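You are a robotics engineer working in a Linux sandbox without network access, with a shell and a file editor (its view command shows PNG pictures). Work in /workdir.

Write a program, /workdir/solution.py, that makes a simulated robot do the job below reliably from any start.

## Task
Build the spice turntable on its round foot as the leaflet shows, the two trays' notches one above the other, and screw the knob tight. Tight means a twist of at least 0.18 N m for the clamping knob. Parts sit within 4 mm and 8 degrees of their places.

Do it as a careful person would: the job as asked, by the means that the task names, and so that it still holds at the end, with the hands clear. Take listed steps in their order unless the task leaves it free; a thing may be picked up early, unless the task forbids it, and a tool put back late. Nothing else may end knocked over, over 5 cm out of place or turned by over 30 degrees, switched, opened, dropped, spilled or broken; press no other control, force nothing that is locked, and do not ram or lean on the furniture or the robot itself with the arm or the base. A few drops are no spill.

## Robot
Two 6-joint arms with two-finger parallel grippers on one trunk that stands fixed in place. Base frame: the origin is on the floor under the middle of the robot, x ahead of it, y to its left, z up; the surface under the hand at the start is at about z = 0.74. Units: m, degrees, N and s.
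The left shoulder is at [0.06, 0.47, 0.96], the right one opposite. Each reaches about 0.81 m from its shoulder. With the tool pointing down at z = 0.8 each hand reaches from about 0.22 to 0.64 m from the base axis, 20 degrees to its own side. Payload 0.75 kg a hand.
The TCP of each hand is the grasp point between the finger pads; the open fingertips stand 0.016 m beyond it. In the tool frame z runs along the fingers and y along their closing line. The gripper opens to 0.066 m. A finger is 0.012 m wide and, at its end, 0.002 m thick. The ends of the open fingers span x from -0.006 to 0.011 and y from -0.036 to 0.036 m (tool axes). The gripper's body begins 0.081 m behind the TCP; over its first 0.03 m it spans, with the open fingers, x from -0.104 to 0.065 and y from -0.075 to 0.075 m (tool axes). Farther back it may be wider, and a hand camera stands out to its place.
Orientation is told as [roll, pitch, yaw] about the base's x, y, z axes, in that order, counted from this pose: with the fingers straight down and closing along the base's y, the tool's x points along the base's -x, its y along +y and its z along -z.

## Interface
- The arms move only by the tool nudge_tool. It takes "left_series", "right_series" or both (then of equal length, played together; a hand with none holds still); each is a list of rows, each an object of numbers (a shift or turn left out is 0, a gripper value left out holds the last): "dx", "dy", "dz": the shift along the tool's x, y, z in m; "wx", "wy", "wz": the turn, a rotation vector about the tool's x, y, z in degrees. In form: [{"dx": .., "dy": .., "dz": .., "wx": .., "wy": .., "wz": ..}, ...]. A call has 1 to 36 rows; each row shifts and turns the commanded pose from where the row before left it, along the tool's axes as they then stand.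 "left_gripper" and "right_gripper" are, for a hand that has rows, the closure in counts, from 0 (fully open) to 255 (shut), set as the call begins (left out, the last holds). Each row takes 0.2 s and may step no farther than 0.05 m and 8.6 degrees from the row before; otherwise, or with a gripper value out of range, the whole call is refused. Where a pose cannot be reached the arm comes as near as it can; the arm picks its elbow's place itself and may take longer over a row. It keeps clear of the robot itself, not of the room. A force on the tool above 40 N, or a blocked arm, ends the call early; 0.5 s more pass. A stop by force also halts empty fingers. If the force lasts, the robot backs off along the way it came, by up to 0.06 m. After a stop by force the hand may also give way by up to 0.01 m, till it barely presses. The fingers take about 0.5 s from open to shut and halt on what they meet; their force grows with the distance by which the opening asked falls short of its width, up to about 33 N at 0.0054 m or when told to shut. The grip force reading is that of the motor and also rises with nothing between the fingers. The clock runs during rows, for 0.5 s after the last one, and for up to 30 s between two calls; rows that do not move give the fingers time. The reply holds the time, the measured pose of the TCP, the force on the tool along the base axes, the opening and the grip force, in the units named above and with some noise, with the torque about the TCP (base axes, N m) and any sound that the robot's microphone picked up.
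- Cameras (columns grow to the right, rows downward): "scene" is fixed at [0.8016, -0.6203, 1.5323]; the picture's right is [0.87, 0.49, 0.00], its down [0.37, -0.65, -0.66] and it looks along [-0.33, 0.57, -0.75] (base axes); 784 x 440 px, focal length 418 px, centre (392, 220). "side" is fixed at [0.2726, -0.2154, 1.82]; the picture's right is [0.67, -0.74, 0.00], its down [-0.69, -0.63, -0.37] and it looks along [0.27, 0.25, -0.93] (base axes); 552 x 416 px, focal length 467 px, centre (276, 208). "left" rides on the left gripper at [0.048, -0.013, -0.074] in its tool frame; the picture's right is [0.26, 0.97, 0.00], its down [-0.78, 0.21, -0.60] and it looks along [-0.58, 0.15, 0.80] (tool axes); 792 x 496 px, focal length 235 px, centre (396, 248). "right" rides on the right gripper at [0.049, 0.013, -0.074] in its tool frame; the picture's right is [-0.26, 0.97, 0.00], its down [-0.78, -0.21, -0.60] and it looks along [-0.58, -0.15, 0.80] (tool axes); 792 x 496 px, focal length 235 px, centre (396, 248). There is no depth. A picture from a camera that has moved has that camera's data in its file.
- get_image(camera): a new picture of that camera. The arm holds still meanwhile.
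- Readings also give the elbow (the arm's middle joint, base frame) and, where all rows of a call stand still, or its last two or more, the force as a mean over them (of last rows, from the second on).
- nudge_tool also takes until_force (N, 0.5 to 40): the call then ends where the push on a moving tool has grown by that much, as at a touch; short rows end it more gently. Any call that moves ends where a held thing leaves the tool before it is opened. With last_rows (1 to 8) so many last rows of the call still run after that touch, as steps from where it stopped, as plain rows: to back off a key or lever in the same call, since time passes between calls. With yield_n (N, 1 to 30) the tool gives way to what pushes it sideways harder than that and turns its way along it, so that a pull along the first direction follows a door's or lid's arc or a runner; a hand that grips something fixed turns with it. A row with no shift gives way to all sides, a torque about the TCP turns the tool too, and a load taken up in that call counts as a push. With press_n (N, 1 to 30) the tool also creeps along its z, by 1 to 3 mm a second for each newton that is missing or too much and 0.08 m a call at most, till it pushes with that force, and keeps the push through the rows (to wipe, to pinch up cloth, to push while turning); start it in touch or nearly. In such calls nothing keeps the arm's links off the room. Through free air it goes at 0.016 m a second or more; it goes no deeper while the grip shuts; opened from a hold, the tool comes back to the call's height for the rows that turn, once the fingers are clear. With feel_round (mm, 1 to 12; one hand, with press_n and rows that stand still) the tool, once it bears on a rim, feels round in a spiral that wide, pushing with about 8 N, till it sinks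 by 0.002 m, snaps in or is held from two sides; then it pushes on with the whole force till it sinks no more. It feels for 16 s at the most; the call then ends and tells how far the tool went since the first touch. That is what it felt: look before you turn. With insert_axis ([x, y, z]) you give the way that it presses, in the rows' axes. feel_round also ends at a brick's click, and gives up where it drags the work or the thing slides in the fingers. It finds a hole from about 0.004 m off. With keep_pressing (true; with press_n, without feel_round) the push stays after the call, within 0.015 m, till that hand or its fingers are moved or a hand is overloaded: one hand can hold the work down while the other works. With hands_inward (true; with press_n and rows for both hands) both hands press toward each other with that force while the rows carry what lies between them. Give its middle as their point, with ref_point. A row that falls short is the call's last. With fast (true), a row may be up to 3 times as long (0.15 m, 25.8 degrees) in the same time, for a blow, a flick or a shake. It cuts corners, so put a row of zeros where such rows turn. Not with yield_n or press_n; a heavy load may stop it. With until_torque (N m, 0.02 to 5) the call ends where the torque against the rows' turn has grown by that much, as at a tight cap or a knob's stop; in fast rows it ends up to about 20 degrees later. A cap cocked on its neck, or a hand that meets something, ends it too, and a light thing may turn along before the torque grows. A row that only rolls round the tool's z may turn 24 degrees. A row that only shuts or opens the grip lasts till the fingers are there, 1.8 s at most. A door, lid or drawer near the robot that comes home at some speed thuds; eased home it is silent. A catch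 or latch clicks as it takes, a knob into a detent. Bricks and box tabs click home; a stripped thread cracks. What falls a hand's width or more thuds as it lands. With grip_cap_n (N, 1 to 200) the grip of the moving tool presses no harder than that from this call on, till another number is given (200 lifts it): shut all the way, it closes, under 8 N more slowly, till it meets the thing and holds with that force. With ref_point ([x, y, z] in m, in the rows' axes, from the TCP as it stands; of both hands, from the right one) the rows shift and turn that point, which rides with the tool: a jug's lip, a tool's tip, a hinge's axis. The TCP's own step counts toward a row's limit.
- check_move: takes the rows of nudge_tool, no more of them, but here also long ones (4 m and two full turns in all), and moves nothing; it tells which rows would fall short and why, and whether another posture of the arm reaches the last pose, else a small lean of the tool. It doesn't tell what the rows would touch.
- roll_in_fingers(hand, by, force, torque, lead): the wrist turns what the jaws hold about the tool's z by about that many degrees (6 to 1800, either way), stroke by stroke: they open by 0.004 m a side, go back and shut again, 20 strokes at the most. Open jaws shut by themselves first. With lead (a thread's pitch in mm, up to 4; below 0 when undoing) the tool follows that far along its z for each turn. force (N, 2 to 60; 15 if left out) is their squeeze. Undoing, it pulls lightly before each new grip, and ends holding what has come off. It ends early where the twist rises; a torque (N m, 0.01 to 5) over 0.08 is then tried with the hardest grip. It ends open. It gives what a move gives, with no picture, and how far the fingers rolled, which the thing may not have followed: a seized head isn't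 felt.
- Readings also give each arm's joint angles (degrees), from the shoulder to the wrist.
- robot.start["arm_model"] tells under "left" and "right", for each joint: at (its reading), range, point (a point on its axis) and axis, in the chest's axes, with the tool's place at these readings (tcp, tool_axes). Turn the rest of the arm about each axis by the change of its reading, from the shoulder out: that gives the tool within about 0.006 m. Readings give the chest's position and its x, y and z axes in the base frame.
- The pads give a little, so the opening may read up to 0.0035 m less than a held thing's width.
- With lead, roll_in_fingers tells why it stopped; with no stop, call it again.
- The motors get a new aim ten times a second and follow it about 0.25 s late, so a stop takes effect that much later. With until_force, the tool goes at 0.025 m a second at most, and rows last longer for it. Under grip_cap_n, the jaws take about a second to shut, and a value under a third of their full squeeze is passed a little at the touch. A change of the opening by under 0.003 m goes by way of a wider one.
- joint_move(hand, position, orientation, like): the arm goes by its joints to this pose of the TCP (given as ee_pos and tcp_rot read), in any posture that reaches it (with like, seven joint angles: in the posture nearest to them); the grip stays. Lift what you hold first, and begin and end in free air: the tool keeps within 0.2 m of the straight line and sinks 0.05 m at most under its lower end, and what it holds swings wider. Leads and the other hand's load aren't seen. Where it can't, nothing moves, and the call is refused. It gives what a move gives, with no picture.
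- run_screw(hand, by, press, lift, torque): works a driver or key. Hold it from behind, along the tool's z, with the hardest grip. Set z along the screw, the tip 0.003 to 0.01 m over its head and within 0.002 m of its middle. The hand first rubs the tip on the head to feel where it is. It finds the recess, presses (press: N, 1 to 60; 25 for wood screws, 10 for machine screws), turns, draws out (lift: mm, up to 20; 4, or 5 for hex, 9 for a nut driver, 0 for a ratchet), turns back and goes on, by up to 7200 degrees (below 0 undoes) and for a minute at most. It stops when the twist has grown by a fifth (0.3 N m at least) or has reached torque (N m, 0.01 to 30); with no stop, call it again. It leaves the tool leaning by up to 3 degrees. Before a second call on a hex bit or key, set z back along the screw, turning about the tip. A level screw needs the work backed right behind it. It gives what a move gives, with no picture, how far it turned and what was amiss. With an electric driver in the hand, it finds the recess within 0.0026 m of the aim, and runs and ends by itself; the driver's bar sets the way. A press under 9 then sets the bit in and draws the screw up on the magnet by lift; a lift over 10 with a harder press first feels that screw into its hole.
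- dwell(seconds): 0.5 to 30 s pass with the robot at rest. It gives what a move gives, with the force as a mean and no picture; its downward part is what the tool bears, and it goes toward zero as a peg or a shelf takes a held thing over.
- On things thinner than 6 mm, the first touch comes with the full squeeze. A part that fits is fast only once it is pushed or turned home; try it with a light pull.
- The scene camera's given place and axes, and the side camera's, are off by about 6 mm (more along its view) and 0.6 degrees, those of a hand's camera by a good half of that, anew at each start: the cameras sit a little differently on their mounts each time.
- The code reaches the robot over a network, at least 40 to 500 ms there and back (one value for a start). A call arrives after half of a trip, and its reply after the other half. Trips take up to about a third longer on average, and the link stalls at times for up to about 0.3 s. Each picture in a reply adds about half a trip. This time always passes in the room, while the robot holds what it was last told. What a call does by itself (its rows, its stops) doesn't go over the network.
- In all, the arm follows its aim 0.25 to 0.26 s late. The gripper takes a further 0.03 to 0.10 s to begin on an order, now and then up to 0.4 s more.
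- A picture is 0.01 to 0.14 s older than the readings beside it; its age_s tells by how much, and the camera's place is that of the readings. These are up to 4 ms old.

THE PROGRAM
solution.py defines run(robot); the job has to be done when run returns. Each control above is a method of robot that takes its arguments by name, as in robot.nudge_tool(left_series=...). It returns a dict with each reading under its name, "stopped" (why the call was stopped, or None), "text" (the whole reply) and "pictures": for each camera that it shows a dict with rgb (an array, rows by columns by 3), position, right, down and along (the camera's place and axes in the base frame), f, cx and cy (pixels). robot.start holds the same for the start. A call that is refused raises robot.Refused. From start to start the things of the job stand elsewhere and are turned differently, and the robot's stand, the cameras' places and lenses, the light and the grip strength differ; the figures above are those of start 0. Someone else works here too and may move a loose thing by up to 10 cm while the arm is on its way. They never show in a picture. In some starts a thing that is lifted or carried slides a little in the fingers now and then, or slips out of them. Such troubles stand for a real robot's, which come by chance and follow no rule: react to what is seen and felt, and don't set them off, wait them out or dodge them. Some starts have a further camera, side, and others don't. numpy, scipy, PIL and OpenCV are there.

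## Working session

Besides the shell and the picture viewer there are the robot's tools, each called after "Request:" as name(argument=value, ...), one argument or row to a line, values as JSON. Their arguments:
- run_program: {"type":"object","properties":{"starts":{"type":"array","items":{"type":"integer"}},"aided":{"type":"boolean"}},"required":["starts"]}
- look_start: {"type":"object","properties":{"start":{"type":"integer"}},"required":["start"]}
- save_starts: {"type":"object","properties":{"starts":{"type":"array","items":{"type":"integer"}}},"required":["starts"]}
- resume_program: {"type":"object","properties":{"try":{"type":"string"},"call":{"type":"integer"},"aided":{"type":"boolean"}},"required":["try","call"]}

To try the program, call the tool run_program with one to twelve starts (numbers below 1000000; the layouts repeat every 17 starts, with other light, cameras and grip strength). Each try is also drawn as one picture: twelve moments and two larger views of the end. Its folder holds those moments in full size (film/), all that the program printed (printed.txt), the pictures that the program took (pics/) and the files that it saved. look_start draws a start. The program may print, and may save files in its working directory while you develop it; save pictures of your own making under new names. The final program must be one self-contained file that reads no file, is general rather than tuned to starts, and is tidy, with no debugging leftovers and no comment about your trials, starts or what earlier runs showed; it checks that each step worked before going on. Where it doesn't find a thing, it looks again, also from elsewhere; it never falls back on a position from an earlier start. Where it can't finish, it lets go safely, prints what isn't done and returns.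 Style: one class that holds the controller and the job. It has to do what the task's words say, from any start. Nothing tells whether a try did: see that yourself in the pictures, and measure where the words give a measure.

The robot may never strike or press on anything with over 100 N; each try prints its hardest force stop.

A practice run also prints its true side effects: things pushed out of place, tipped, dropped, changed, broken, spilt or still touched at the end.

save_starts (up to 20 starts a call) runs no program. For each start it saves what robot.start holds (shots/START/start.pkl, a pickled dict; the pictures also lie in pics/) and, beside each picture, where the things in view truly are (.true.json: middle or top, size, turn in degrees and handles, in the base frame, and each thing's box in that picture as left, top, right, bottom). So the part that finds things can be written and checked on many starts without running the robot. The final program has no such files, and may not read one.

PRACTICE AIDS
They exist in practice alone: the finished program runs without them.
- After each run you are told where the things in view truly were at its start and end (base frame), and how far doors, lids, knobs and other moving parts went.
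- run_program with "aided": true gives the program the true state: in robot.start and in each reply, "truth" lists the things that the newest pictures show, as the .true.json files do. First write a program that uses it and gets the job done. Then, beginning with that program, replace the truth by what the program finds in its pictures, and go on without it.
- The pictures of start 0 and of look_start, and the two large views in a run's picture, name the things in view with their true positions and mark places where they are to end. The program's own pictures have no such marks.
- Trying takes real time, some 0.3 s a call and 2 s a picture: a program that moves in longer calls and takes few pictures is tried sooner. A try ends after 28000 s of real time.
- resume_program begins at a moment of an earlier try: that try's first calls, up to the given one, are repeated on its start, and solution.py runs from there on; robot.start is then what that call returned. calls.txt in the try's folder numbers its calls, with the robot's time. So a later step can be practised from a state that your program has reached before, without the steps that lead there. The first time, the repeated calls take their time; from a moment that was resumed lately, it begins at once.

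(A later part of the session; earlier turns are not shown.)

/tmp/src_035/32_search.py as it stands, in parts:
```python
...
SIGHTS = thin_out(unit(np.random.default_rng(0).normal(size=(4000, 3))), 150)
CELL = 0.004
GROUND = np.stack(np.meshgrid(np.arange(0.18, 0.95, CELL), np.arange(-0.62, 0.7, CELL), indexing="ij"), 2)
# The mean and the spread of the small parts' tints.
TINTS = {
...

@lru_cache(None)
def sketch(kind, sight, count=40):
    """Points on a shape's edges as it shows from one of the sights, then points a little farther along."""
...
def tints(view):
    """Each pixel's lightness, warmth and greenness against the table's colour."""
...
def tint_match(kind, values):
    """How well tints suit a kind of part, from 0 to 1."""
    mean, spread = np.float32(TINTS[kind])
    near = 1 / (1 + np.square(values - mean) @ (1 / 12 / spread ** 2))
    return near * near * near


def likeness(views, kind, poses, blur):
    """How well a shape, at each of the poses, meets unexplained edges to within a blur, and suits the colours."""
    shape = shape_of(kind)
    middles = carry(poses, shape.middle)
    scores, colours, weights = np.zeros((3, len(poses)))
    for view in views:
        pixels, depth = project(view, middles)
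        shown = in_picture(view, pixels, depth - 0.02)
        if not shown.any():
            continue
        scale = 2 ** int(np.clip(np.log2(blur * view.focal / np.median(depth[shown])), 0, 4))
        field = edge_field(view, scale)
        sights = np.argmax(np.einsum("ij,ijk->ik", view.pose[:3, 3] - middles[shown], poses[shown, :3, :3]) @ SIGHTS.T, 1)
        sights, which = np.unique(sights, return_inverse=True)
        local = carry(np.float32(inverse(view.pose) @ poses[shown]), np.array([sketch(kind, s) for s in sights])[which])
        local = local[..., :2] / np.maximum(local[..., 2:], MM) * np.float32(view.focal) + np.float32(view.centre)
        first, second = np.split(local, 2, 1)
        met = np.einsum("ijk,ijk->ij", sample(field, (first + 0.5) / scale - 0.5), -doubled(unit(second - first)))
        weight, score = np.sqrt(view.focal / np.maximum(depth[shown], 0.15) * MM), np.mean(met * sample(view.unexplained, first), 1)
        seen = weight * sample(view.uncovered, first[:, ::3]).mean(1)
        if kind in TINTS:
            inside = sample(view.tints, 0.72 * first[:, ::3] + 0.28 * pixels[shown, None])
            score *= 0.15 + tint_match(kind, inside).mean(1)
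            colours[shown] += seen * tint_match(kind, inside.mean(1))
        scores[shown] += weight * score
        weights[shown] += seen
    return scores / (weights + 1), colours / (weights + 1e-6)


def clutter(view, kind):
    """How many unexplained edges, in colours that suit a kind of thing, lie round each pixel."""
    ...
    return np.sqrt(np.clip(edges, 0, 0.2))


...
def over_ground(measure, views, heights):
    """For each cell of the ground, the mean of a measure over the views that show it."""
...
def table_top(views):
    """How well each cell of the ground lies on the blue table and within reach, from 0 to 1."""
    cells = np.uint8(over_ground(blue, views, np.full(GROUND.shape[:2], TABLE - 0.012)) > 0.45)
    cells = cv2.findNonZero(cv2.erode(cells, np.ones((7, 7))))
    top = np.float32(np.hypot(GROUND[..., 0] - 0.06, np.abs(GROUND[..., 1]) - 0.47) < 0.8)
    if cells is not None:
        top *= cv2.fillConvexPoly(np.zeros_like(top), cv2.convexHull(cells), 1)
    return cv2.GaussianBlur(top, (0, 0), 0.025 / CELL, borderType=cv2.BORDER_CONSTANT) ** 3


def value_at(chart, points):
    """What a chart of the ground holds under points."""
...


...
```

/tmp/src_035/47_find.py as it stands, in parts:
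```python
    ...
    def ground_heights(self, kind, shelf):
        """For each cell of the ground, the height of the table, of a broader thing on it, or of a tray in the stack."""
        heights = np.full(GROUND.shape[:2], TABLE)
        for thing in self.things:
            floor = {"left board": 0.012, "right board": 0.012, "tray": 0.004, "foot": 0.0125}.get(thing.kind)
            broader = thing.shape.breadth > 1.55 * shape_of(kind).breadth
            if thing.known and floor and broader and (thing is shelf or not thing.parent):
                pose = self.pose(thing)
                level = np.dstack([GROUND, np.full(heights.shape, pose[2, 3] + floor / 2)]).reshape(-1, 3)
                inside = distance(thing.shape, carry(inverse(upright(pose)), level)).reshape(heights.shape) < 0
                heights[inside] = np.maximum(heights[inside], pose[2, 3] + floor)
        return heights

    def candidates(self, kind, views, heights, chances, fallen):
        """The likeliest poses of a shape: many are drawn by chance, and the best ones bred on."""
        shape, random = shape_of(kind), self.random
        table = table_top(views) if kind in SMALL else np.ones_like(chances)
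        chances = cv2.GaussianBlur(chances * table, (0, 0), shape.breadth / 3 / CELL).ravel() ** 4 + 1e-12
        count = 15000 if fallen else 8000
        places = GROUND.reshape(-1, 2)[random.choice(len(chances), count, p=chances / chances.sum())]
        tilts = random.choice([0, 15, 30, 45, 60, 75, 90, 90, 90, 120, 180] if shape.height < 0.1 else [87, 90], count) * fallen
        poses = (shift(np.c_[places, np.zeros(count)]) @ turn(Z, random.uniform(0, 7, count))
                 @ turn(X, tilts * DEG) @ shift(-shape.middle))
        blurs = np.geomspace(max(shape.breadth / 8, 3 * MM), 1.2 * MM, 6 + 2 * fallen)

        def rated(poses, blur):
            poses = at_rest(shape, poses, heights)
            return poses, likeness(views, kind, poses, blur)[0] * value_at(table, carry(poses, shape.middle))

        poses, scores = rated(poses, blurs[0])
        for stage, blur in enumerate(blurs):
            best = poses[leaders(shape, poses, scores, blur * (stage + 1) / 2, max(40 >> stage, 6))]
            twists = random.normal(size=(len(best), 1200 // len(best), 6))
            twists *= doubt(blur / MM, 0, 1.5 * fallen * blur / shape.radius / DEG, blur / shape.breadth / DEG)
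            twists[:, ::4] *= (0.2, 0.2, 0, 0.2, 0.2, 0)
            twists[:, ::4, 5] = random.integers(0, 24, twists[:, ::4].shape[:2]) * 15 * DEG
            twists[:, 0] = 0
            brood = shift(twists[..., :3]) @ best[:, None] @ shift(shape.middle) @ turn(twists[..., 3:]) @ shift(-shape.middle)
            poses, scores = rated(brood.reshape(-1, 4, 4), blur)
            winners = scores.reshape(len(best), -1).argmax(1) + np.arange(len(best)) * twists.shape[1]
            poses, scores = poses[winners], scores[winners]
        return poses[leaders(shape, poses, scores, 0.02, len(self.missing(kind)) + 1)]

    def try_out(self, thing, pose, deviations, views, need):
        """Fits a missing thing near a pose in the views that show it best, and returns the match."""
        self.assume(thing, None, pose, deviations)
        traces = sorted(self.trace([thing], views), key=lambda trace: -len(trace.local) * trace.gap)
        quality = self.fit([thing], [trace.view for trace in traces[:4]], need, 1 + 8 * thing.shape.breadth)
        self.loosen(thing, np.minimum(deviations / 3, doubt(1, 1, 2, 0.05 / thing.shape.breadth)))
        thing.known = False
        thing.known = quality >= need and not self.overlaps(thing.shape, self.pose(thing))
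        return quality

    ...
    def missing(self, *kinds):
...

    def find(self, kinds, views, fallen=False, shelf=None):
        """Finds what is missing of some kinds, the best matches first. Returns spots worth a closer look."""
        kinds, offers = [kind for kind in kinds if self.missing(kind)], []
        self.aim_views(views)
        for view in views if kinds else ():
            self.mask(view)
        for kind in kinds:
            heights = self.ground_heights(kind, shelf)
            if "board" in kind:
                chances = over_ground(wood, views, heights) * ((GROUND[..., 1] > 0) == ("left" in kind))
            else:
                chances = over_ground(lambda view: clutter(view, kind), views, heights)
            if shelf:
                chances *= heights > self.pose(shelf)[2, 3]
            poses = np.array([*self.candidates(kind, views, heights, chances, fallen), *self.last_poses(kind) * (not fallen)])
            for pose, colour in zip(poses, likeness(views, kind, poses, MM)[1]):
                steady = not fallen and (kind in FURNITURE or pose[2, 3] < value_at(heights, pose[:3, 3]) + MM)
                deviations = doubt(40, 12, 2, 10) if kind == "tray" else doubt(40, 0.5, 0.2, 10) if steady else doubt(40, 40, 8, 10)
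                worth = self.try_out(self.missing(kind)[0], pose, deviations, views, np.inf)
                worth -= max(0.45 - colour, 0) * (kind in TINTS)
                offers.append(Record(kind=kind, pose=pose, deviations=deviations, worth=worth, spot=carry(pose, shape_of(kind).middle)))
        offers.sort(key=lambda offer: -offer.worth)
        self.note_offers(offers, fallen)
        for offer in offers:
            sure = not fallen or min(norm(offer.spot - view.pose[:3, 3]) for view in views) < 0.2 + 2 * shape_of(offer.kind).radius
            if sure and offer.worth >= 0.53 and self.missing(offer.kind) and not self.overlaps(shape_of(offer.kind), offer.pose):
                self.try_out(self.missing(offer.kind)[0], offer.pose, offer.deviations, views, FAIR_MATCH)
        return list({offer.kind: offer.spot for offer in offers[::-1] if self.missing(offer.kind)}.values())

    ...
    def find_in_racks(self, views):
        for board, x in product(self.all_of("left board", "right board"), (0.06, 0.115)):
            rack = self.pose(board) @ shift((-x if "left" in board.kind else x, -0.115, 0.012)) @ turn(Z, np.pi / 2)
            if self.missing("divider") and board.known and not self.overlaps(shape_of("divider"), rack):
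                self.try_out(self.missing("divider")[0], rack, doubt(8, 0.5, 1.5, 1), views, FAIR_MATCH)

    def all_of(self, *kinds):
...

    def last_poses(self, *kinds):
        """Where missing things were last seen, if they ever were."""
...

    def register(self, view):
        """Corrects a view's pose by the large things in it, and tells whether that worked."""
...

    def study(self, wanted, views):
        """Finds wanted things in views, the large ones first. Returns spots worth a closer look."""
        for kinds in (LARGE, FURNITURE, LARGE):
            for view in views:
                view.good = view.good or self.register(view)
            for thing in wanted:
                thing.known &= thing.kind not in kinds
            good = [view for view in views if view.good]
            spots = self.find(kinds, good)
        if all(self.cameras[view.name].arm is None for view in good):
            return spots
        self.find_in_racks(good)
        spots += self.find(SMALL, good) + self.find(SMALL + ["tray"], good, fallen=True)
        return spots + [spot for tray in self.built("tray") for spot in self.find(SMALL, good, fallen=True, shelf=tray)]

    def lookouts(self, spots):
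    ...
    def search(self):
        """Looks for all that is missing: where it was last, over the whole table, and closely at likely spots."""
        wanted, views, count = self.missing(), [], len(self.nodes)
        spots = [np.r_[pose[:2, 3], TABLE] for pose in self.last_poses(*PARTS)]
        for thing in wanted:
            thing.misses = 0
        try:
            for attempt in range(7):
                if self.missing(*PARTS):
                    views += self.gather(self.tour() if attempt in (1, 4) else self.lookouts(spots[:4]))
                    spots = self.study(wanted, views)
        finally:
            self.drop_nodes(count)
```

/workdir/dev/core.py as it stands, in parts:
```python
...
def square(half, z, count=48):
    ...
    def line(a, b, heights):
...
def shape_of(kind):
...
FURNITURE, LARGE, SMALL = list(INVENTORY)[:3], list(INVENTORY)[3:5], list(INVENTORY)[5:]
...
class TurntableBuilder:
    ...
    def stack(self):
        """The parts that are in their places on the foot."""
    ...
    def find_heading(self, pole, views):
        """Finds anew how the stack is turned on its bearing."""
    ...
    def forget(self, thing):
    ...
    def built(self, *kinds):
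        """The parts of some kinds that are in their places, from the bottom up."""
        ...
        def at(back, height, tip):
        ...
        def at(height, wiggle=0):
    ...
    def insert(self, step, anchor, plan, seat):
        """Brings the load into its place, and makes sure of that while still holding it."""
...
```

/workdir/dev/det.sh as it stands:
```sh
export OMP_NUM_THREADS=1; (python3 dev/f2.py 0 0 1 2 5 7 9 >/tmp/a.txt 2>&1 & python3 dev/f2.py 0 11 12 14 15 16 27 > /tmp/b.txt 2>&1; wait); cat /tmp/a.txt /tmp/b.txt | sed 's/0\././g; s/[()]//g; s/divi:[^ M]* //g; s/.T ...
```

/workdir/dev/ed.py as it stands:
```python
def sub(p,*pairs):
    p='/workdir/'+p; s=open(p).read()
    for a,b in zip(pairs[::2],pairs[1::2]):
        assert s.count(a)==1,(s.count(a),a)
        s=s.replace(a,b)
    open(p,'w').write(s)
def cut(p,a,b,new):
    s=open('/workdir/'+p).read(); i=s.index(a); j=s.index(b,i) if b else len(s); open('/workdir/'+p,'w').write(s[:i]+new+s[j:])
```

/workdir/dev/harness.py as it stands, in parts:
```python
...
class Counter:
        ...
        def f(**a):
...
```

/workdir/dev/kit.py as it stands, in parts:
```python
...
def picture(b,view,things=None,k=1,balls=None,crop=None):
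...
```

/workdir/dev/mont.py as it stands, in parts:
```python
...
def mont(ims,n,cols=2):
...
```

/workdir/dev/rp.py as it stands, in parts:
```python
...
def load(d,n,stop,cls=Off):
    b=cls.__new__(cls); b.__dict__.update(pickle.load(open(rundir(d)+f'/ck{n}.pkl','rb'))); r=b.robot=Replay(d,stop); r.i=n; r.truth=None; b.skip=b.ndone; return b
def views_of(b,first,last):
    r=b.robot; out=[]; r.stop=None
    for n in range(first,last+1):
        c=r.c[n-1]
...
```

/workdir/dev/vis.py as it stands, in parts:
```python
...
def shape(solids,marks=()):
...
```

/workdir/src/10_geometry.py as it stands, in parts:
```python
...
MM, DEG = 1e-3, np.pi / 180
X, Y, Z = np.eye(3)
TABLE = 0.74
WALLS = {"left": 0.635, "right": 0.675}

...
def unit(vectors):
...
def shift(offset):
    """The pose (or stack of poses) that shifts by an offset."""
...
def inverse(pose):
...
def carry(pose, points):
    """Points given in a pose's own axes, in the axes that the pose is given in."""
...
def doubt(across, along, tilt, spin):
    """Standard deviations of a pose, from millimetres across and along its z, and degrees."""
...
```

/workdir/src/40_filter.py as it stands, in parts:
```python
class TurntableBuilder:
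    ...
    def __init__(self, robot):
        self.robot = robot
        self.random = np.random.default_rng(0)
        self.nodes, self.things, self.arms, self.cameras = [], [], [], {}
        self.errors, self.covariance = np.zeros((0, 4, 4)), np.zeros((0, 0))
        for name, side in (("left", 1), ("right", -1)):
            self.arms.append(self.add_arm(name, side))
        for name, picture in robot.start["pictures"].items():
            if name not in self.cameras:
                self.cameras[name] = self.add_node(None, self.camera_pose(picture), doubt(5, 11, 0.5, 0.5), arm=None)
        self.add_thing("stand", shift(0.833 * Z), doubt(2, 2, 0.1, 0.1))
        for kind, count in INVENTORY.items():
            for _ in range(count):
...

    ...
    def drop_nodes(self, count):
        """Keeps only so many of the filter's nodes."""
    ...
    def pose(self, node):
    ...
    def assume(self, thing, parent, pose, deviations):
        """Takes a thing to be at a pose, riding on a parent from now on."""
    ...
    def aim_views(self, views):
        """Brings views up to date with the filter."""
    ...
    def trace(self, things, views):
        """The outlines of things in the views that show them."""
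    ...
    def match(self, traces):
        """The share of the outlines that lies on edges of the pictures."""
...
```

```bash
cd /workdir && export OMP_NUM_THREADS=1 && python3 - <<'E'
import sys; sys.path.insert(0,'dev')
from ed import *
cut('src/32_search.py','# The mean and the spread','@lru_cache(None)\ndef sketch','''# The means and the spreads of the small parts' tints. A divider's face is lighter when it lies flat.
TINTS = {
    "divider": [((-0.45, -0.1, -0.03), (0.2, 0.16, 0.025)), ((0.33, -0.2, -0.01), (0.13, 0.14, 0.025))],
    "pole": [((0.15, 0.36, 0.01), (0.25, 0.1, 0.02))], "support": [((-0.1, 0.35, 0.0), (0.22, 0.07, 0.015))],
    "tube": [((-0.05, 0.5, 0.015), (0.25, 0.3, 0.025))], "knob": [((-0.6, 0.28, -0.02), (0.3, 0.08, 0.015))],
    "bearing": [((0.0, 0.55, -0.05), (0.22, 0.3, 0.022))], "collar": [((-0.2, 1.0, 0.2), (0.4, 0.28, 0.07))],
}


''')
sub('src/32_search.py','''    mean, spread = np.float32(TINTS[kind])
    near = 1 / (1 + np.square(values - mean) @ (1 / 12 / spread ** 2))
''','''    near = 1 / (1 + np.min([np.square(values - mean) @ (1 / 12 / spread ** 2) for mean, spread in np.float32(TINTS[kind])], 0))
''',
'np.arange(0.18, 0.95, CELL)','np.arange(0.06, 0.95, CELL)',
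'''    top = np.float32(np.hypot(GROUND[..., 0] - 0.06, np.abs(GROUND[..., 1]) - 0.47) < 0.8)
''','''    top = np.float32(np.hypot(GROUND[..., 0] - 0.06, np.abs(GROUND[..., 1]) - 0.47) < 0.8) * (GROUND[..., 0] > 0.15)
''')
sub('src/47_find.py',
'''        """For each cell of the ground, the height of the table, of a broader thing on it, or of a tray in the stack."""
        heights = np.full(GROUND.shape[:2], TABLE)
''','''        """For each cell of the ground, the height of the table, of a broader thing on it, or of a shelf above it."""
        heights = np.where(GROUND[..., 0] < STAND_EDGE, STAND, TABLE)
''',
'''    def candidates(self, kind, views, heights, chances, fallen):''','''    def candidates(self, kind, views, heights, area, fallen):''',
'''        table = table_top(views) if kind in SMALL else np.ones_like(chances)
        chances = cv2.GaussianBlur(chances * table,''','''        if "board" in kind:
            chances = over_ground(wood, views, heights) * ((GROUND[..., 1] > 0) == ("left" in kind))
        else:
            chances = over_ground(lambda view: clutter(view, kind), views, heights)
        chances = cv2.GaussianBlur(chances * area,''',
'value_at(table, carry','value_at(area, carry',
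'''            if "board" in kind:
                chances = over_ground(wood, views, heights) * ((GROUND[..., 1] > 0) == ("left" in kind))
            else:
                chances = over_ground(lambda view: clutter(view, kind), views, heights)
            if shelf:
                chances *= heights > self.pose(shelf)[2, 3]
            poses = np.array([*self.candidates(kind, views, heights, chances, fallen), *self.last_poses(kind) * (not fallen)])
''','''            if shelf:
                area = cv2.dilate(np.float32(np.abs(heights - self.pose(shelf)[2, 3] - 2 * MM) < 2.1 * MM), np.ones((9, 9)))
            else:
                area = table_top(views) if kind in SMALL else np.float32(heights < STAND)
            poses = np.array([*self.candidates(kind, views, heights, area, fallen), *self.last_poses(kind) * (not fallen)])
''',
'''                worth -= max(0.45 - colour, 0) * (kind in TINTS)
                offers.append(Record(kind=kind, pose=pose, deviations=deviations, worth=worth, spot=carry(pose, shape_of(kind).middle)))
''','''                strayed = min((norm((pose - last)[:2, 3]) for last in self.last_poses(kind)), default=0)
                worth -= max(0.45 - colour, 0) * (kind in TINTS) + np.clip(strayed - 0.17, 0, 0.08)
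                offers.append(Record(kind=kind, pose=pose, deviations=deviations, worth=worth, spot=carry(pose, shape_of(kind).middle),
                                     odd=fallen or kind == "divider"))
''',
'sure = not fallen or min(','sure = not offer.odd or min(',
'''            if self.missing("divider") and board.known and''','''            if self.missing("divider") and not self.built("foot") and board.known and''',
'''        return spots + [spot for tray in self.built("tray") for spot in self.find(SMALL, good, fallen=True, shelf=tray)]
''','''        for shelf in self.built("tray") + self.all_of("stand"):
            spots += self.find([thing.kind for thing in wanted if thing.dropped][:1], good, fallen=True, shelf=shelf)
        return spots
''',
'''        finally:
            self.drop_nodes(count)
''','''        finally:
            self.drop_nodes(count)
        for thing, tray in product(wanted, self.built("tray")):
            x, y, z = carry(inverse(self.pose(tray)) @ self.pose(thing), thing.shape.middle)
            if thing.known and np.hypot(x, y) < 0.105 and z > 0:
                self.assume(thing, tray, self.pose(thing), doubt(2, 2, 3, 3))
''')
sub('src/10_geometry.py','TABLE = 0.74\n','TABLE, STAND, STAND_EDGE = 0.74, 0.833, 0.17\n')
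sub('src/40_filter.py','shift(0.833 * Z)','shift(STAND * Z)')
E
./build.sh; W=200 ./l 035_start38 574 590; ls runs/035_start38/film; python3 dev/tr.py 035_start38 divider 575 640 | tail -12
```

```text
[574] move l 4 by [0 0 30] err [-0.2 0.3 -0.3] 0.2 F [-0.4 -0.9 -2.9] w 3.8
[575] look left 2 
[575] fit divider 86 [88] [-0.6 -0.4 -0.5 -0.3 -0.6 0.5]
[575] # lifted divider True e8 T 1
[576] ## TEST DROP divider [0.25 -0.01 1.09]
 !! 577 nudge_tool None ['heard: thud']
[579] ### TROUBLE the divider has slipped out ['install', 'insert', 'slot_in', 'bring_over', 'bring_over', 'travel', 'drive', 'drive', 'play', 'play']
[580] push l 1 by [-0 0 0] err [2.5 6.6 1.5] 1.3 F [-1.2 2.3 -2.6] w 0.0
[581] push r 1 by [-0 -0 0] err [0.3 0.4 0.2] 0.2 F [1.9 0.1 0] w 66.0
[582] move r 16 by [-168.5 165.4 -53.3] err [3.5 -2.4 -1.7] 0.2 F [0.4 -3.1 -1.1] w 66.0
[584] move r 25 by [139.9 -102.5 -59.2] err [-3 3.7 2.8] 0.6 F [1.3 0.5 1.4] w 66.0
[587] offer divid [0.37 -0.13] e146 q0.20 | [0.38 -0.15] e159 q0.14 | [0.48 0.46] e523t180 q-0.15
[587] offer divid F61 [0.35 -0.13] e128 q0.28
[587] offer divid F134 [0.24 -0.1] e32 q0.08 | F90 [0.25 -0.08] e23 q0.00
[587] offer divid F70 [0.25 -0.02] e19t1 q0.14 | F28 [0.28 -0.13] e121 q-0.06
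[587] ## study 1111 divi:MISSING
[588] move l 21 by [227.1 123.1 -84.8] err [1.6 8.2 6.5] 0.7 F [4.5 -3 1.1] w 0.0
00_0s.png
01_44s.png
02_117s.png
03_170s.png
04_237s.png
05_352s.png
06_479s.png
07_676s.png
08_752s.png
09_882s.png
10_1066s.png
11_1162s.png
575 0 divi[249 -4 960]y-31t1 divi[479 460 801]y0t0 divi[249 -4 851]y150t180 divi[270 -87 851]y60t0
576 1005 divi[249 -4 960]y-31t1 divi[246 -8 1111]y-121t2 divi[249 -4 851]y150t180 divi[270 -87 851]y60t0
577 1006 divi[250 -4 960]y-30t2 divi[177 -11 859]y163t65 divi[249 -4 851]y150t180 divi[270 -87 851]y60t0
578 1008 divi[249 -4 960]y-30t1 divi[177 0 849]y149t93 divi[249 -4 851]y150t180 divi[270 -87 851]y60t0
582 1015 divi[249 -4 960]y-31t1 divi[177 0 849]y149t93 divi[250 -4 851]y150t180 divi[270 -87 851]y60t0
584 1021 divi[249 -4 960]y-31t1 divi[177 0 849]y149t93 divi[250 -4 851]y150t180 divi[270 -86 851]y60t0
588 1036 divi[249 -4 960]y-31t1 divi[177 0 849]y149t93 divi[250 -4 851]y150t180 divi[270 -86 851]y59t0
595 1049 divi[249 -4 960]y-31t1 divi[177 0 848]y149t93 divi[250 -4 851]y150t180 divi[270 -86 851]y59t0
601 1062 divi[249 -4 960]y-31t1 divi[177 0 848]y149t93 divi[250 -4 851]y150t180 divi[270 -86 851]y59t1
603 1066 divi[249 -4 960]y-31t1 divi[177 0 848]y149t93 divi[250 -4 851]y150t179 divi[270 -86 851]y59t1
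621 1123 divi[249 -4 960]y-31t2 divi[177 0 848]y149t93 divi[250 -4 851]y150t179 divi[270 -86 851]y59t1
```

```bash
cd /workdir && export OMP_NUM_THREADS=1 && python3 - <<'E'
import sys; sys.path.insert(0,'dev')
from ed import *
sub('src/47_find.py','self.find([thing.kind for thing in wanted if thing.dropped][:1], good','self.find({thing.kind for thing in wanted if thing.dropped}, good')
sub('dev/rp.py',"b.skip=b.ndone; return b","b.skip=b.ndone\n    for t in b.things: t.__dict__.setdefault('tried',[])\n    for a in b.arms: a.__dict__.setdefault('reply',next(c[3] for c in r.c[:n][::-1] if c[1]=='nudge_tool'))\n    return b")
E
./build.sh; cat > /tmp/b.py <<'E'
import sys; sys.path.insert(0,'/workdir/dev')
from rp import *
def case(d,ck,first,lasts,at):
    b=load(d,ck,None); b.loud=True
    th=min((t for t in b.all_of('divider') if not t.built),key=lambda t:norm(b.pose(t)[:2,3]-at[0]))
    b.assume(th,None,shift(at[1]),np.zeros(6)); b.forget(th); th.dropped=True
    vs=[]
    for last in lasts:
        vs+=views_of(b,first,last); first=last+1; b.robot.truth=next(c[3]['truth'] for c in b.robot.c[:last][::-1] if c[3].get('truth'))
        for v in vs: v.good=v.good or b.register(v)
        b.find_heading(*b.built('pole'),[v for v in vs if v.good][:3])
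        t=time.time(); print(b.study([th],vs),time.time()-t)
        if th.known: break
    return b
if __name__=='__main__':
    print(sorted(glob.glob('/workdir/runs/035_start38/ck*'))[-3:])
    case('035_start39',264,320,[327,345],((.48,-.28),(.27,-.04,.84)))
    b=case('035_start38',max(int(f.split('ck')[-1][:-4]) for f in glob.glob('/workdir/runs/035_start38/ck*')),580,[587,606,624],((.49,.46),(.25,-.01,1.09)))
    pickle.dump({k:v for k,v in b.__dict__.items() if k!='robot'},open('/tmp/b38.pkl','wb'))
E
cd /tmp; python3 /tmp/b.py 2>&1 | cut -c1-200
```

```text
['/workdir/runs/035_start38/ck521.pkl', '/workdir/runs/035_start38/ck560.pkl', '/workdir/runs/035_start38/ck6.pkl']
[327]   heading 159.9 76
[327] offer divid  [ 0.76 -0.19] e365 q0.46 |  [ 0.21 -0.42] e234 q0.35 |  [ 0.27 -0.04] e126t89 q0.03
[327] offer divid F42 [ 0.75 -0.19] e354 q0.60 | F81 [0.54 0.5 ] e125 q0.39
[327] offer divid F87 [0.35 0.05] e7t89 q0.64 | F82 [0.39 0.05] e28t89 q0.39
[327] ## study 1111 divi:e6t89T89
[array([ 0.76, -0.19,  0.76]), array([ 0.75, -0.19,  0.77])] 6.243961334228516
[587]   heading 0.4 69
[587] offer divid  [ 0.25 -0.01] e149t1 q0.23 |  [ 0.37 -0.19] e172 q0.14 |  [ 0.38 -0.17] e169 q0.13
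[587] offer divid F80 [ 0.39 -0.14] e170 q0.31 | F108 [ 0.35 -0.15] e132 q0.28
[587] offer divid F60 [ 0.2 -0.1] e75 q0.26 | F46 [ 0.21 -0.09] e58 q0.25
[587] offer divid F48 [0.28 0.09] e132t180 q0.15 | F58 [0.34 0.08] e155t180 q0.07
[587] offer divid F173 [0.19 0.49] e500t93 q0.26 | F1 [0.19 0.47] e478t93 q0.22
[587] ## study 1111 divi:MISSING
[array([ 0.25, -0.01,  1.11]), array([ 0.39, -0.14,  0.75]), array([ 0.2 , -0.1 ,  0.85]), array([0.28, 0.09, 0.76]), array([0.19, 0.49, 0.76])] 10.079960107803345
[606]   heading 0.1 70
[606] offer divid  [0.19 0.49] e500t93 q0.28 |  [ 0.67 -0.37] e505t1 q0.20 |  [ 0.57 -0.37] e430t1 q0.09
[606] offer divid F176 [ 0.7  -0.37] e525t1 q0.80 | F15 [ 0.68 -0.38] e505t1 q0.24
[606] offer divid F22 [0.29 0.08] e133t179 q0.10 | F49 [0.32 0.09] e148t179 q0.01
[606] offer divid F0 [ 0.19 -0.08] e117t93 q0.23 | F55 [0.28 0.08] e129t179 q-0.03
[606] offer divid F8 [0.19 0.55] e557t93 q0.32 | F174 [0.19 0.52] e527t93 q0.27
[606] ## study 11111111111111 divi:MISSING
[array([0.19, 0.49, 0.76]), array([ 0.7 , -0.37,  0.76]), array([0.29, 0.08, 0.76]), array([ 0.19, -0.08,  0.76]), array([0.19, 0.55, 0.76])] 20.462671041488647
[624]   heading 0.1 70
[624] offer divid  [0.19 0.52] e527t93 q0.32 |  [0.19 0.38] e387t93 q0.24 |  [0.19 0.4 ] e414t93 q0.23
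[624] offer divid F38 [ 0.21 -0.39] e323t1 q0.64 | F37 [ 0.21 -0.42] e354t1 q0.46
[624] ## study 111111111111111111111111 divi:e374t1T51
[array([0.19, 0.52, 0.76])] 12.442089080810547
```

```bash
cd /workdir && export OMP_NUM_THREADS=1 && cat > /tmp/c.py <<'E'
import sys; sys.path.insert(0,'/workdir/dev'); sys.path.insert(0,'/tmp')
from b import *
ims=[]
old=Off.try_out
def try_out(s,thing,pose,dev,views,need):
    q=old(s,thing,pose,dev,views,need)
    if need>1 and q>.6:
        st=s.errors.copy(),s.covariance.copy()
        s.assume(thing,None,pose,dev)
        vs=[t.view for t in sorted(s.trace([thing], views), key=lambda trace: -len(trace.local) * trace.gap)[:4]]
        print('   CAND',round(q,2),round(s.fit([thing],vs,0,1.3),2),carry(s.pose(thing),thing.shape.middle),[(len(t.local),round(float(s.match([t])),2)) for t in s.trace([thing],vs)])
        ims.extend(picture(s,v,[thing],k=3,crop=(carry(pose,thing.shape.middle),330,250)) for v in (vs*2)[:2])
        s.errors,s.covariance=st; thing.known=False; s.aim_views(views)
    return q
Off.try_out=try_out
case('035_start39',264,320,[327],((.48,-.28),(.27,-.04,.84)))
b=case('035_start38',560,580,[606,624],((.49,.46),(.25,-.01,1.09)))
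mont(ims[:16],'/workdir/v/m.jpg',4)
E
cd /tmp; python3 /tmp/c.py 2>&1 | grep -v "offer\|array" | cut -c1-200
```

```text
[327]   heading 159.9 76
   CAND 0.6 0.63 [ 0.77 -0.16  0.73] [(70, 0.68), (28, 0.48)]
   CAND 0.71 0.7 [0.36 0.05 0.84] [(62, 0.66), (57, 0.62), (45, 0.71), (45, 0.56)]
[327] ## study 1111 divi:e6t89T89
[606]   heading 0.6 71
[606] ## study 11111111111111 divi:MISSING
[624]   heading 0.1 70
   CAND 0.64 0.22 [ 0.2  -0.35  0.78] [(41, 0.34), (41, 0.3)]
[624] ## study 111111111111111111111111 divi:MISSING
```

View /workdir/v/m.jpg

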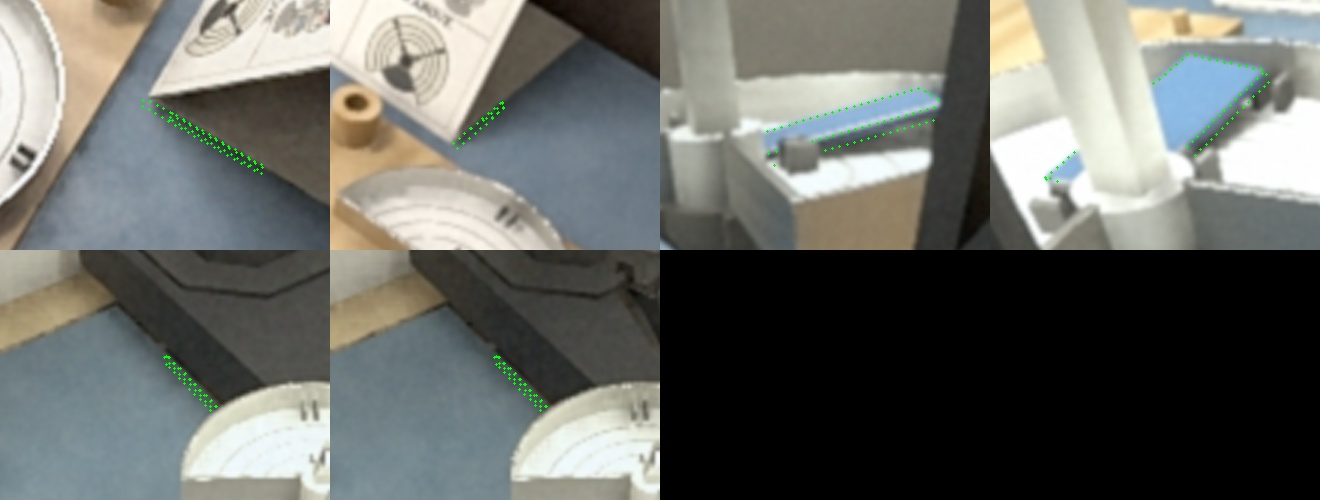

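```bash
cd /workdir && export OMP_NUM_THREADS=1 && python3 - <<'E'
import sys; sys.path.insert(0,'dev')
from ed import *
sub('src/32_search.py','''def likeness(''','''def presence(shape, sights):
    """How broad a shape shows along sights given in its own axes. Edge on, it would pass for any straight line."""
    sides = 1 / np.ptp(shape.points, axis=0)
    return np.minimum(np.abs(unit(sights)) @ unit(sides) / 0.5, 1) ** 2


def likeness(''',
'''        sights = np.argmax(np.einsum("ij,ijk->ik", view.pose[:3, 3] - middles[shown], poses[shown, :3, :3]) @ SIGHTS.T, 1)
        sights, which = np.unique(sights, return_inverse=True)
''','''        rays = np.einsum("ij,ijk->ik", view.pose[:3, 3] - middles[shown], poses[shown, :3, :3])
        sights, which = np.unique(np.argmax(rays @ SIGHTS.T, 1), return_inverse=True)
''','scores[shown] += weight * score','scores[shown] += weight * score * presence(shape, rays)')
sub('src/47_find.py','''        self.assume(thing, None, pose, deviations)
        traces = sorted(''','''        self.assume(thing, None, pose, deviations)
        views = [view for view in views if presence(thing.shape, (inverse(pose) @ view.pose)[:3, 3]) > 0.7]
        traces = sorted(''')
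E
./build.sh; cd /tmp; python3 /tmp/c.py 2>&1 | grep -v "array" | cut -c1-200; cd /workdir; bash dev/det.sh
```

```text
[327]   heading 159.9 76
[327] offer divid  [ 0.76 -0.19] e365 q0.48 |  [ 0.21 -0.41] e233 q0.34 |  [ 0.27 -0.04] e126t89 q0.03
[327] offer divid F9 [ 0.76 -0.19] e361 q0.43 | F36 [0.47 0.37] e71 q-0.20
   CAND 0.65 0.71 [0.36 0.05 0.84] [(64, 0.64), (56, 0.61), (45, 0.72), (45, 0.59)]
[327] offer divid F90 [0.36 0.05] e6t89 q0.65 | F80 [0.38 0.05] e26t89 q0.52
[327] ## study 1111 divi:e6t89T89
[606]   heading 0.6 71
[606] offer divid  [ 0.21 -0.46] e387t1 q0.35 |  [ 0.38 -0.52] e454t1 q0.19 |  [ 0.25 -0.01] e149t1 q0.15
[606] offer divid F37 [0.69 0.61] e765t179 q0.13 | F26 [ 0.36 -0.51] e441t1 q-0.10
[606] offer divid F85 [0.26 0.08] e86t179 q0.15 | F28 [0.32 0.08] e143t179 q0.11
[606] offer divid F30 [0.32 0.08] e144t179 q-0.01 | F16 [0.3  0.08] e133t179 q-0.03
[606] offer divid F13 [0.18 0.42] e430t93 q-0.00 | F13 [0.19 0.47] e476t93 q-0.08
[606] ## study 11111111111111 divi:MISSING
[624]   heading 0.0 70
[624] offer divid  [ 0.21 -0.45] e376t1 q0.51 |  [ 0.21 -0.37] e307t1 q0.39 |  [0.18 0.42] e430t93 q-0.04
[624] offer divid F26 [ 0.22 -0.4 ] e324t1 q0.07 | F17 [ 0.21 -0.45] e376t1 q0.00
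   CAND 0.78 0.79 [ 0.18 -0.    0.85] [(280, 0.8), (179, 0.8), (178, 0.7), (87, 0.8)]
[624] offer divid F91 [ 0.19 -0.01] e12t93 q0.73 | F90 [ 0.2  -0.06] e67t93 q0.20
[624] ## study 111111111111111111111111 divi:e5t93T92
== 0  first [] 5
  colla F177 e7 q.80
   111111111 righ:9/0 left:7/0 tray:6/-1 tray:9/0 foot:8/5 pole:8/0 supp:7/0 supp:9/-1 tube:7/2 bear:8/-5 coll:MISSING knob:9/-2 36 s
== 1  first [] 5
  knob F40 e9 q.54
   1111111111 righ:8/0 left:11/0 tray:11/0 tray:9/-1 foot:9/-3 pole:9/-1 supp:9/0 supp:9/-1 tube:10/-1 bear:8/0 coll:8/0 knob:MISSING 41 s
== 2  first ['right board', 'left board'] 3
  beari F173 e4 q.68
  pole F92 e367 q.25 | F81 e352 q.22
   111111111 righ:3/0 left:4/0 tray:4/1 tray:4/1 foot:4/6 pole:MISSING supp:3/1 supp:3/1 tube:3/-1 bear:MISSING coll:2/0 knob:2/0 41 s
== 5  first ['tray'] 6
   1111111111 righ:4/0 left:5/1 tray:5/0 tray:4/1 foot:4/3 pole:4/1 supp:4/1 supp:3/0 tube:4/0 bear:5/1 coll:3/-1 knob:4/7 39 s
== 7  first [] 6
   1111111111 righ:7/0 left:7/0 tray:8/0 tray:8/1T7 foot:7/-3 pole:6/0 supp:5/0 supp:6/0 tube:8/0 bear:7/0 coll:5/0 knob:6/-4 35 s
== 9  first [] 3
  suppo F62 e2 q.65
   1111111111 righ:2/0 left:2/0 tray:1/0 tray:2/0 foot:1/-2 pole:1/0 supp:0/0 supp:MISSING tube:1/-1 bear:1/6 coll:2/0 knob:1/4 21 s
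== 11  first [] 6
  tube F91 e3 q.46
   1111111111 righ:2/0 left:3/0 tray:2/0 tray:3/0 foot:2/7 pole:3/2 supp:1/0 supp:2/1 tube:MISSING bear:2/3 coll:1/-1 knob:1/-1 40 s
== 12  first ['tray'] 4
   111111111 righ:9/1 left:11/1 tray:11/1 tray:10/1 foot:10/2 pole:8/0 supp:8/0 supp:6/0 tube:13/3 bear:8/-3 coll:7/0 knob:11/3T17 31 s
== 14  first ['left board'] 5
   111111110 righ:6/0 left:7/-1 tray:6/-1 tray:6/0 foot:6/7 pole:6/1 supp:6/-1 supp:6/2T26 tube:6/0 bear:6/4 coll:6/5 knob:6/0T12 30 s
== 15  first [] 6
  suppo F17 e1 q.58
   1111111111 righ:1/0 left:3/0 tray:3/0 tray:1/0 foot:1/7 pole:1/0 supp:1/0 supp:MISSING tube:2/0 bear:1/-2 coll:1/-1 knob:0/6 38 s
== 16  first ['tray'] 4
  colla F176 e10 q.75 | F54 e343 q.33
  divid F170 e12 q.56 | F15 e7 q.48 | F76 e106 q.18
  beari F19 e6 q.54 | F119 e598 q.13
  pole F94 e48 q.45 | F93 e77 q.30
  suppo F51 e351 q.31 | F17 e11 q.25
   111111111 righ:MISSING left:7/0 tray:7/0 tray:11/1 foot:8/-6 divi:MISSING divi:MISSING pole:MISSING supp:6/0 supp:MISSING tube:8/1 bear:MISSING coll:MISSING knob:6/-7 48 s
== 27  first [] 3
   1111111111 righ:6/0 left:7/0 tray:7/0 tray:6/0 foot:6/0 pole:6/8 supp:6/0 supp:7/0 tube:6/4 bear:7/-1 coll:6/0 knob:6/-6 19 s
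```

```bash
cd /workdir && export OMP_NUM_THREADS=1 && cat /tmp/src_035/*.py > dev/core.py && bash dev/det.sh | grep -v "^  [a-z]" | sed 's/[a-z]*:[0-9]*\/[-0-9]* //g'; ./build.sh; cat dev/f2.py; cat build.sh
```

```text
== 0  first [] 2
   111111111 18 s
== 1  first [] 3
   1111111111 knob:MISSING 21 s
== 2  first ['right board', 'left board'] 2
   111111111 pole:MISSING bear:MISSING 27 s
== 5  first ['tray'] 5
   1111111111 35 s
== 7  first [] 6
   1111111111 tray:5/1T7 29 s
== 9  first [] 4
   1111111111 supp:MISSING 23 s
== 11  first [] 3
   1111111111 tube:MISSING 22 s
== 12  first [] 2
   111111111 knob:15/-7T16 17 s
== 14  first ['left board', 'tray'] 2
   111111100 supp:MISSING knob:11/-5T14 23 s
== 15  first [] 5
   1111111111 supp:MISSING 40 s
== 16  first ['tray'] 3
   111111110 foot:MISSING pole:MISSING tube:MISSING bear:8/6T17 26 s
== 27  first [] 4
   1111111111 21 s
from f1 import *
def run(s,loud):
    r=Replay(f'032_start{s}/'); T=truths(r); pics=r.start['pictures']; t0=time.time()
    class B(TurntableBuilder):
        def note_offers(b,offers,fallen):
            for kind in dict.fromkeys(o.kind for o in offers) if loud or fallen else ():
                print(' ',kind[:5],' | '.join(f"{'F'+str(round(tilt_of(o.pose)/DEG)) if fallen else ''} e{err(T,kind,o.pose)[0]} q{o.worth:.2f}" for o in offers if o.kind==kind))
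    b=B(r); m=[b.find_mount(a,b.take_view(a.name,pics[a.name])) for a in b.arms]
    def at(n):
        for a in b.arms: b.read_arm(a,r.reply(min(n-1,19)))
        (name,p),=r.reply(n)['pictures'].items(); return b.keep(b.take_view(name,p))
    fixed=(21,22) if int(s)%2 else (21,); print('==',s,m,end=' '); w=b.missing()
    views=[at(n) for n in fixed]; b.study(w,views); print('first',[t.kind for t in b.missing(*LARGE,*FURNITURE)],round(time.time()-t0))
    views+=[at(n) for n in (8,6,10,12,16,14,18,20)]; b.study(w,views)
    print('  ',''.join(str(int(v.good)) for v in views),' '.join(f"{t.kind[:4]}:{err(T,t.kind,b.pose(t)) if t.known else 'MISSING'}{'T'+str(round(tilt_of(b.pose(t))/DEG)) if t.known and tilt_of(b.pose(t))>.03 else ''}".replace(', ','/') for t in b.things[1:] if t.kind!='leaflet'),round(time.time()-t0),'s')
    return b,views,T
if __name__=='__main__':
    for s in sys.argv[2:]: run(s,int(sys.argv[1]))
#!/bin/bash
cd /workdir; cat src/*.py > dev/core.py
```

```bash
cd /workdir && export OMP_NUM_THREADS=1 && sed -i 's/(GROUND\[..., 0\] > 0.15)/(GROUND[..., 0] > STAND_EDGE + 0.01)/' src/32_search.py && ./build.sh && (python3 dev/f2.py 1 16 > /tmp/a.txt & python3 dev/f2.py 1 2 > /tmp/b.txt; wait; cat /tmp/a.txt /tmp/b.txt) | cut -c1-250
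```

```text
== 16 [True, True]   tray  e13 q0.72 |  e13 q0.63
  foot  e11 q0.71 |  e426 q0.19
  leafl  e[0.732, 0.07, 0.74] q0.93 |  e[0.752, 0.111, 0.74] q0.91
  left   e8 q0.66 |  e72 q0.42
  right  e33 q0.62 |  e5 q0.61
  foot  e6 q0.74 |  e7 q0.69 |  e426 q0.16
  tray  e7 q0.68 |  e18 q0.67 |  e17 q0.67 |  e23 q0.65 |  e25 q0.28
first ['tray'] 2
  foot  e5 q0.86 |  e5 q0.86 |  e417 q0.22
  tray  e4 q0.68 |  e6 q0.65 |  e7 q0.65 |  e7 q0.64 |  e22 q0.35
  leafl  e[0.735, 0.073, 0.74] q0.85 |  e[0.734, 0.074, 0.74] q0.85 |  e[1.038, 0.07, 0.74] q0.51
  left   e7 q0.64 |  e6 q0.63 |  e26 q0.28
  right  e10 q0.52 |  e10 q0.51
  foot  e7 q0.86 |  e7 q0.85 |  e381 q0.25
  tray  e6 q0.68 |  e7 q0.68 |  e10 q0.67 |  e18 q0.67
  tube  e9 q0.80 |  e324 q0.23
  suppo  e4 q0.71 |  e12 q0.14 |  e187 q-0.00
  knob  e5 q0.71 |  e181 q0.23
  beari  e5 q0.54 |  e184 q0.21
  divid  e15 q0.39 |  e17 q0.36 |  e100 q0.10
  colla  e354 q0.23 |  e9 q0.00
  pole  e456 q0.15
  colla F6 e9 q0.78 | F56 e343 q0.22
  divid F170 e13 q0.53 | F80 e269 q0.26 | F79 e127 q0.10
  pole F92 e44 q0.43 | F93 e76 q0.30
  suppo F50 e351 q0.29 | F20 e10 q0.28
   111111111 righ:MISSING left:(7/0) tray:(7/0) tray:(11/1) foot:(8/-6) divi:(6/1) divi:(5/-1) divi:MISSING divi:MISSING pole:MISSING supp:(6/0) supp:MISSING tube:(8/0) bear:(6/-2)T13 coll:MISSING knob:(6/0) 34 s
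== 2 [True, True]   tray  e12 q0.73 |  e15 q0.69 |  e61 q0.21
  foot  e10 q0.73 |  e317 q0.27
  leafl  e[0.825, 0.017, 0.74] q0.94 |  e[0.411, 0.416, 0.74] q0.63
  left   e10 q0.50 |  e32 q0.31
  right  e5 q0.49 |  e27 q0.26
  foot  e10 q0.76 |  e11 q0.75 |  e302 q0.33
  tray  e18 q0.72 |  e26 q0.72 |  e21 q0.68 |  e24 q0.67 |  e18 q0.62
first ['right board', 'left board'] 2
  foot  e2 q0.90 |  e2 q0.89 |  e349 q0.17
  tray  e3 q0.66 |  e14 q0.66 |  e15 q0.65 |  e2 q0.65 |  e125 q0.17
  leafl  e[0.807, 0.027, 0.74] q0.81 |  e[0.827, 0.011, 0.74] q0.80 |  e[0.826, 0.011, 0.74] q0.79
  right  e2 q0.61 |  e27 q0.34 |  e33 q0.10
  left   e3 q0.61 |  e32 q0.39 |  e23 q0.28
  foot  e4 q0.90 |  e4 q0.89 |  e493 q0.30
  tray  e4 q0.67 |  e3 q0.65 |  e4 q0.65 |  e4 q0.64 |  e106 q0.18
  colla  e3 q0.87 |  e223 q0.10
  tube  e3 q0.86 |  e610 q0.22
  knob  e2 q0.69 |  e585 q0.16
  suppo  e3 q0.67 |  e3 q0.65
  beari  e6 q0.50 |  e230 q0.07
  pole  e568 q0.08 |  e412 q-0.03
  beari F173 e4 q0.68
  pole F92 e367 q0.25 | F81 e352 q0.22
   111111111 righ:(3/0) left:(4/0) tray:(4/1) tray:(4/1) foot:(4/6) divi:(2/1)T2 divi:(1/1) divi:(4/-2) divi:(5/-2)T3 pole:MISSING supp:(3/1) supp:(3/1) tube:(3/-1) bear:MISSING coll:(2/0) knob:(2/0) 29 s
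```

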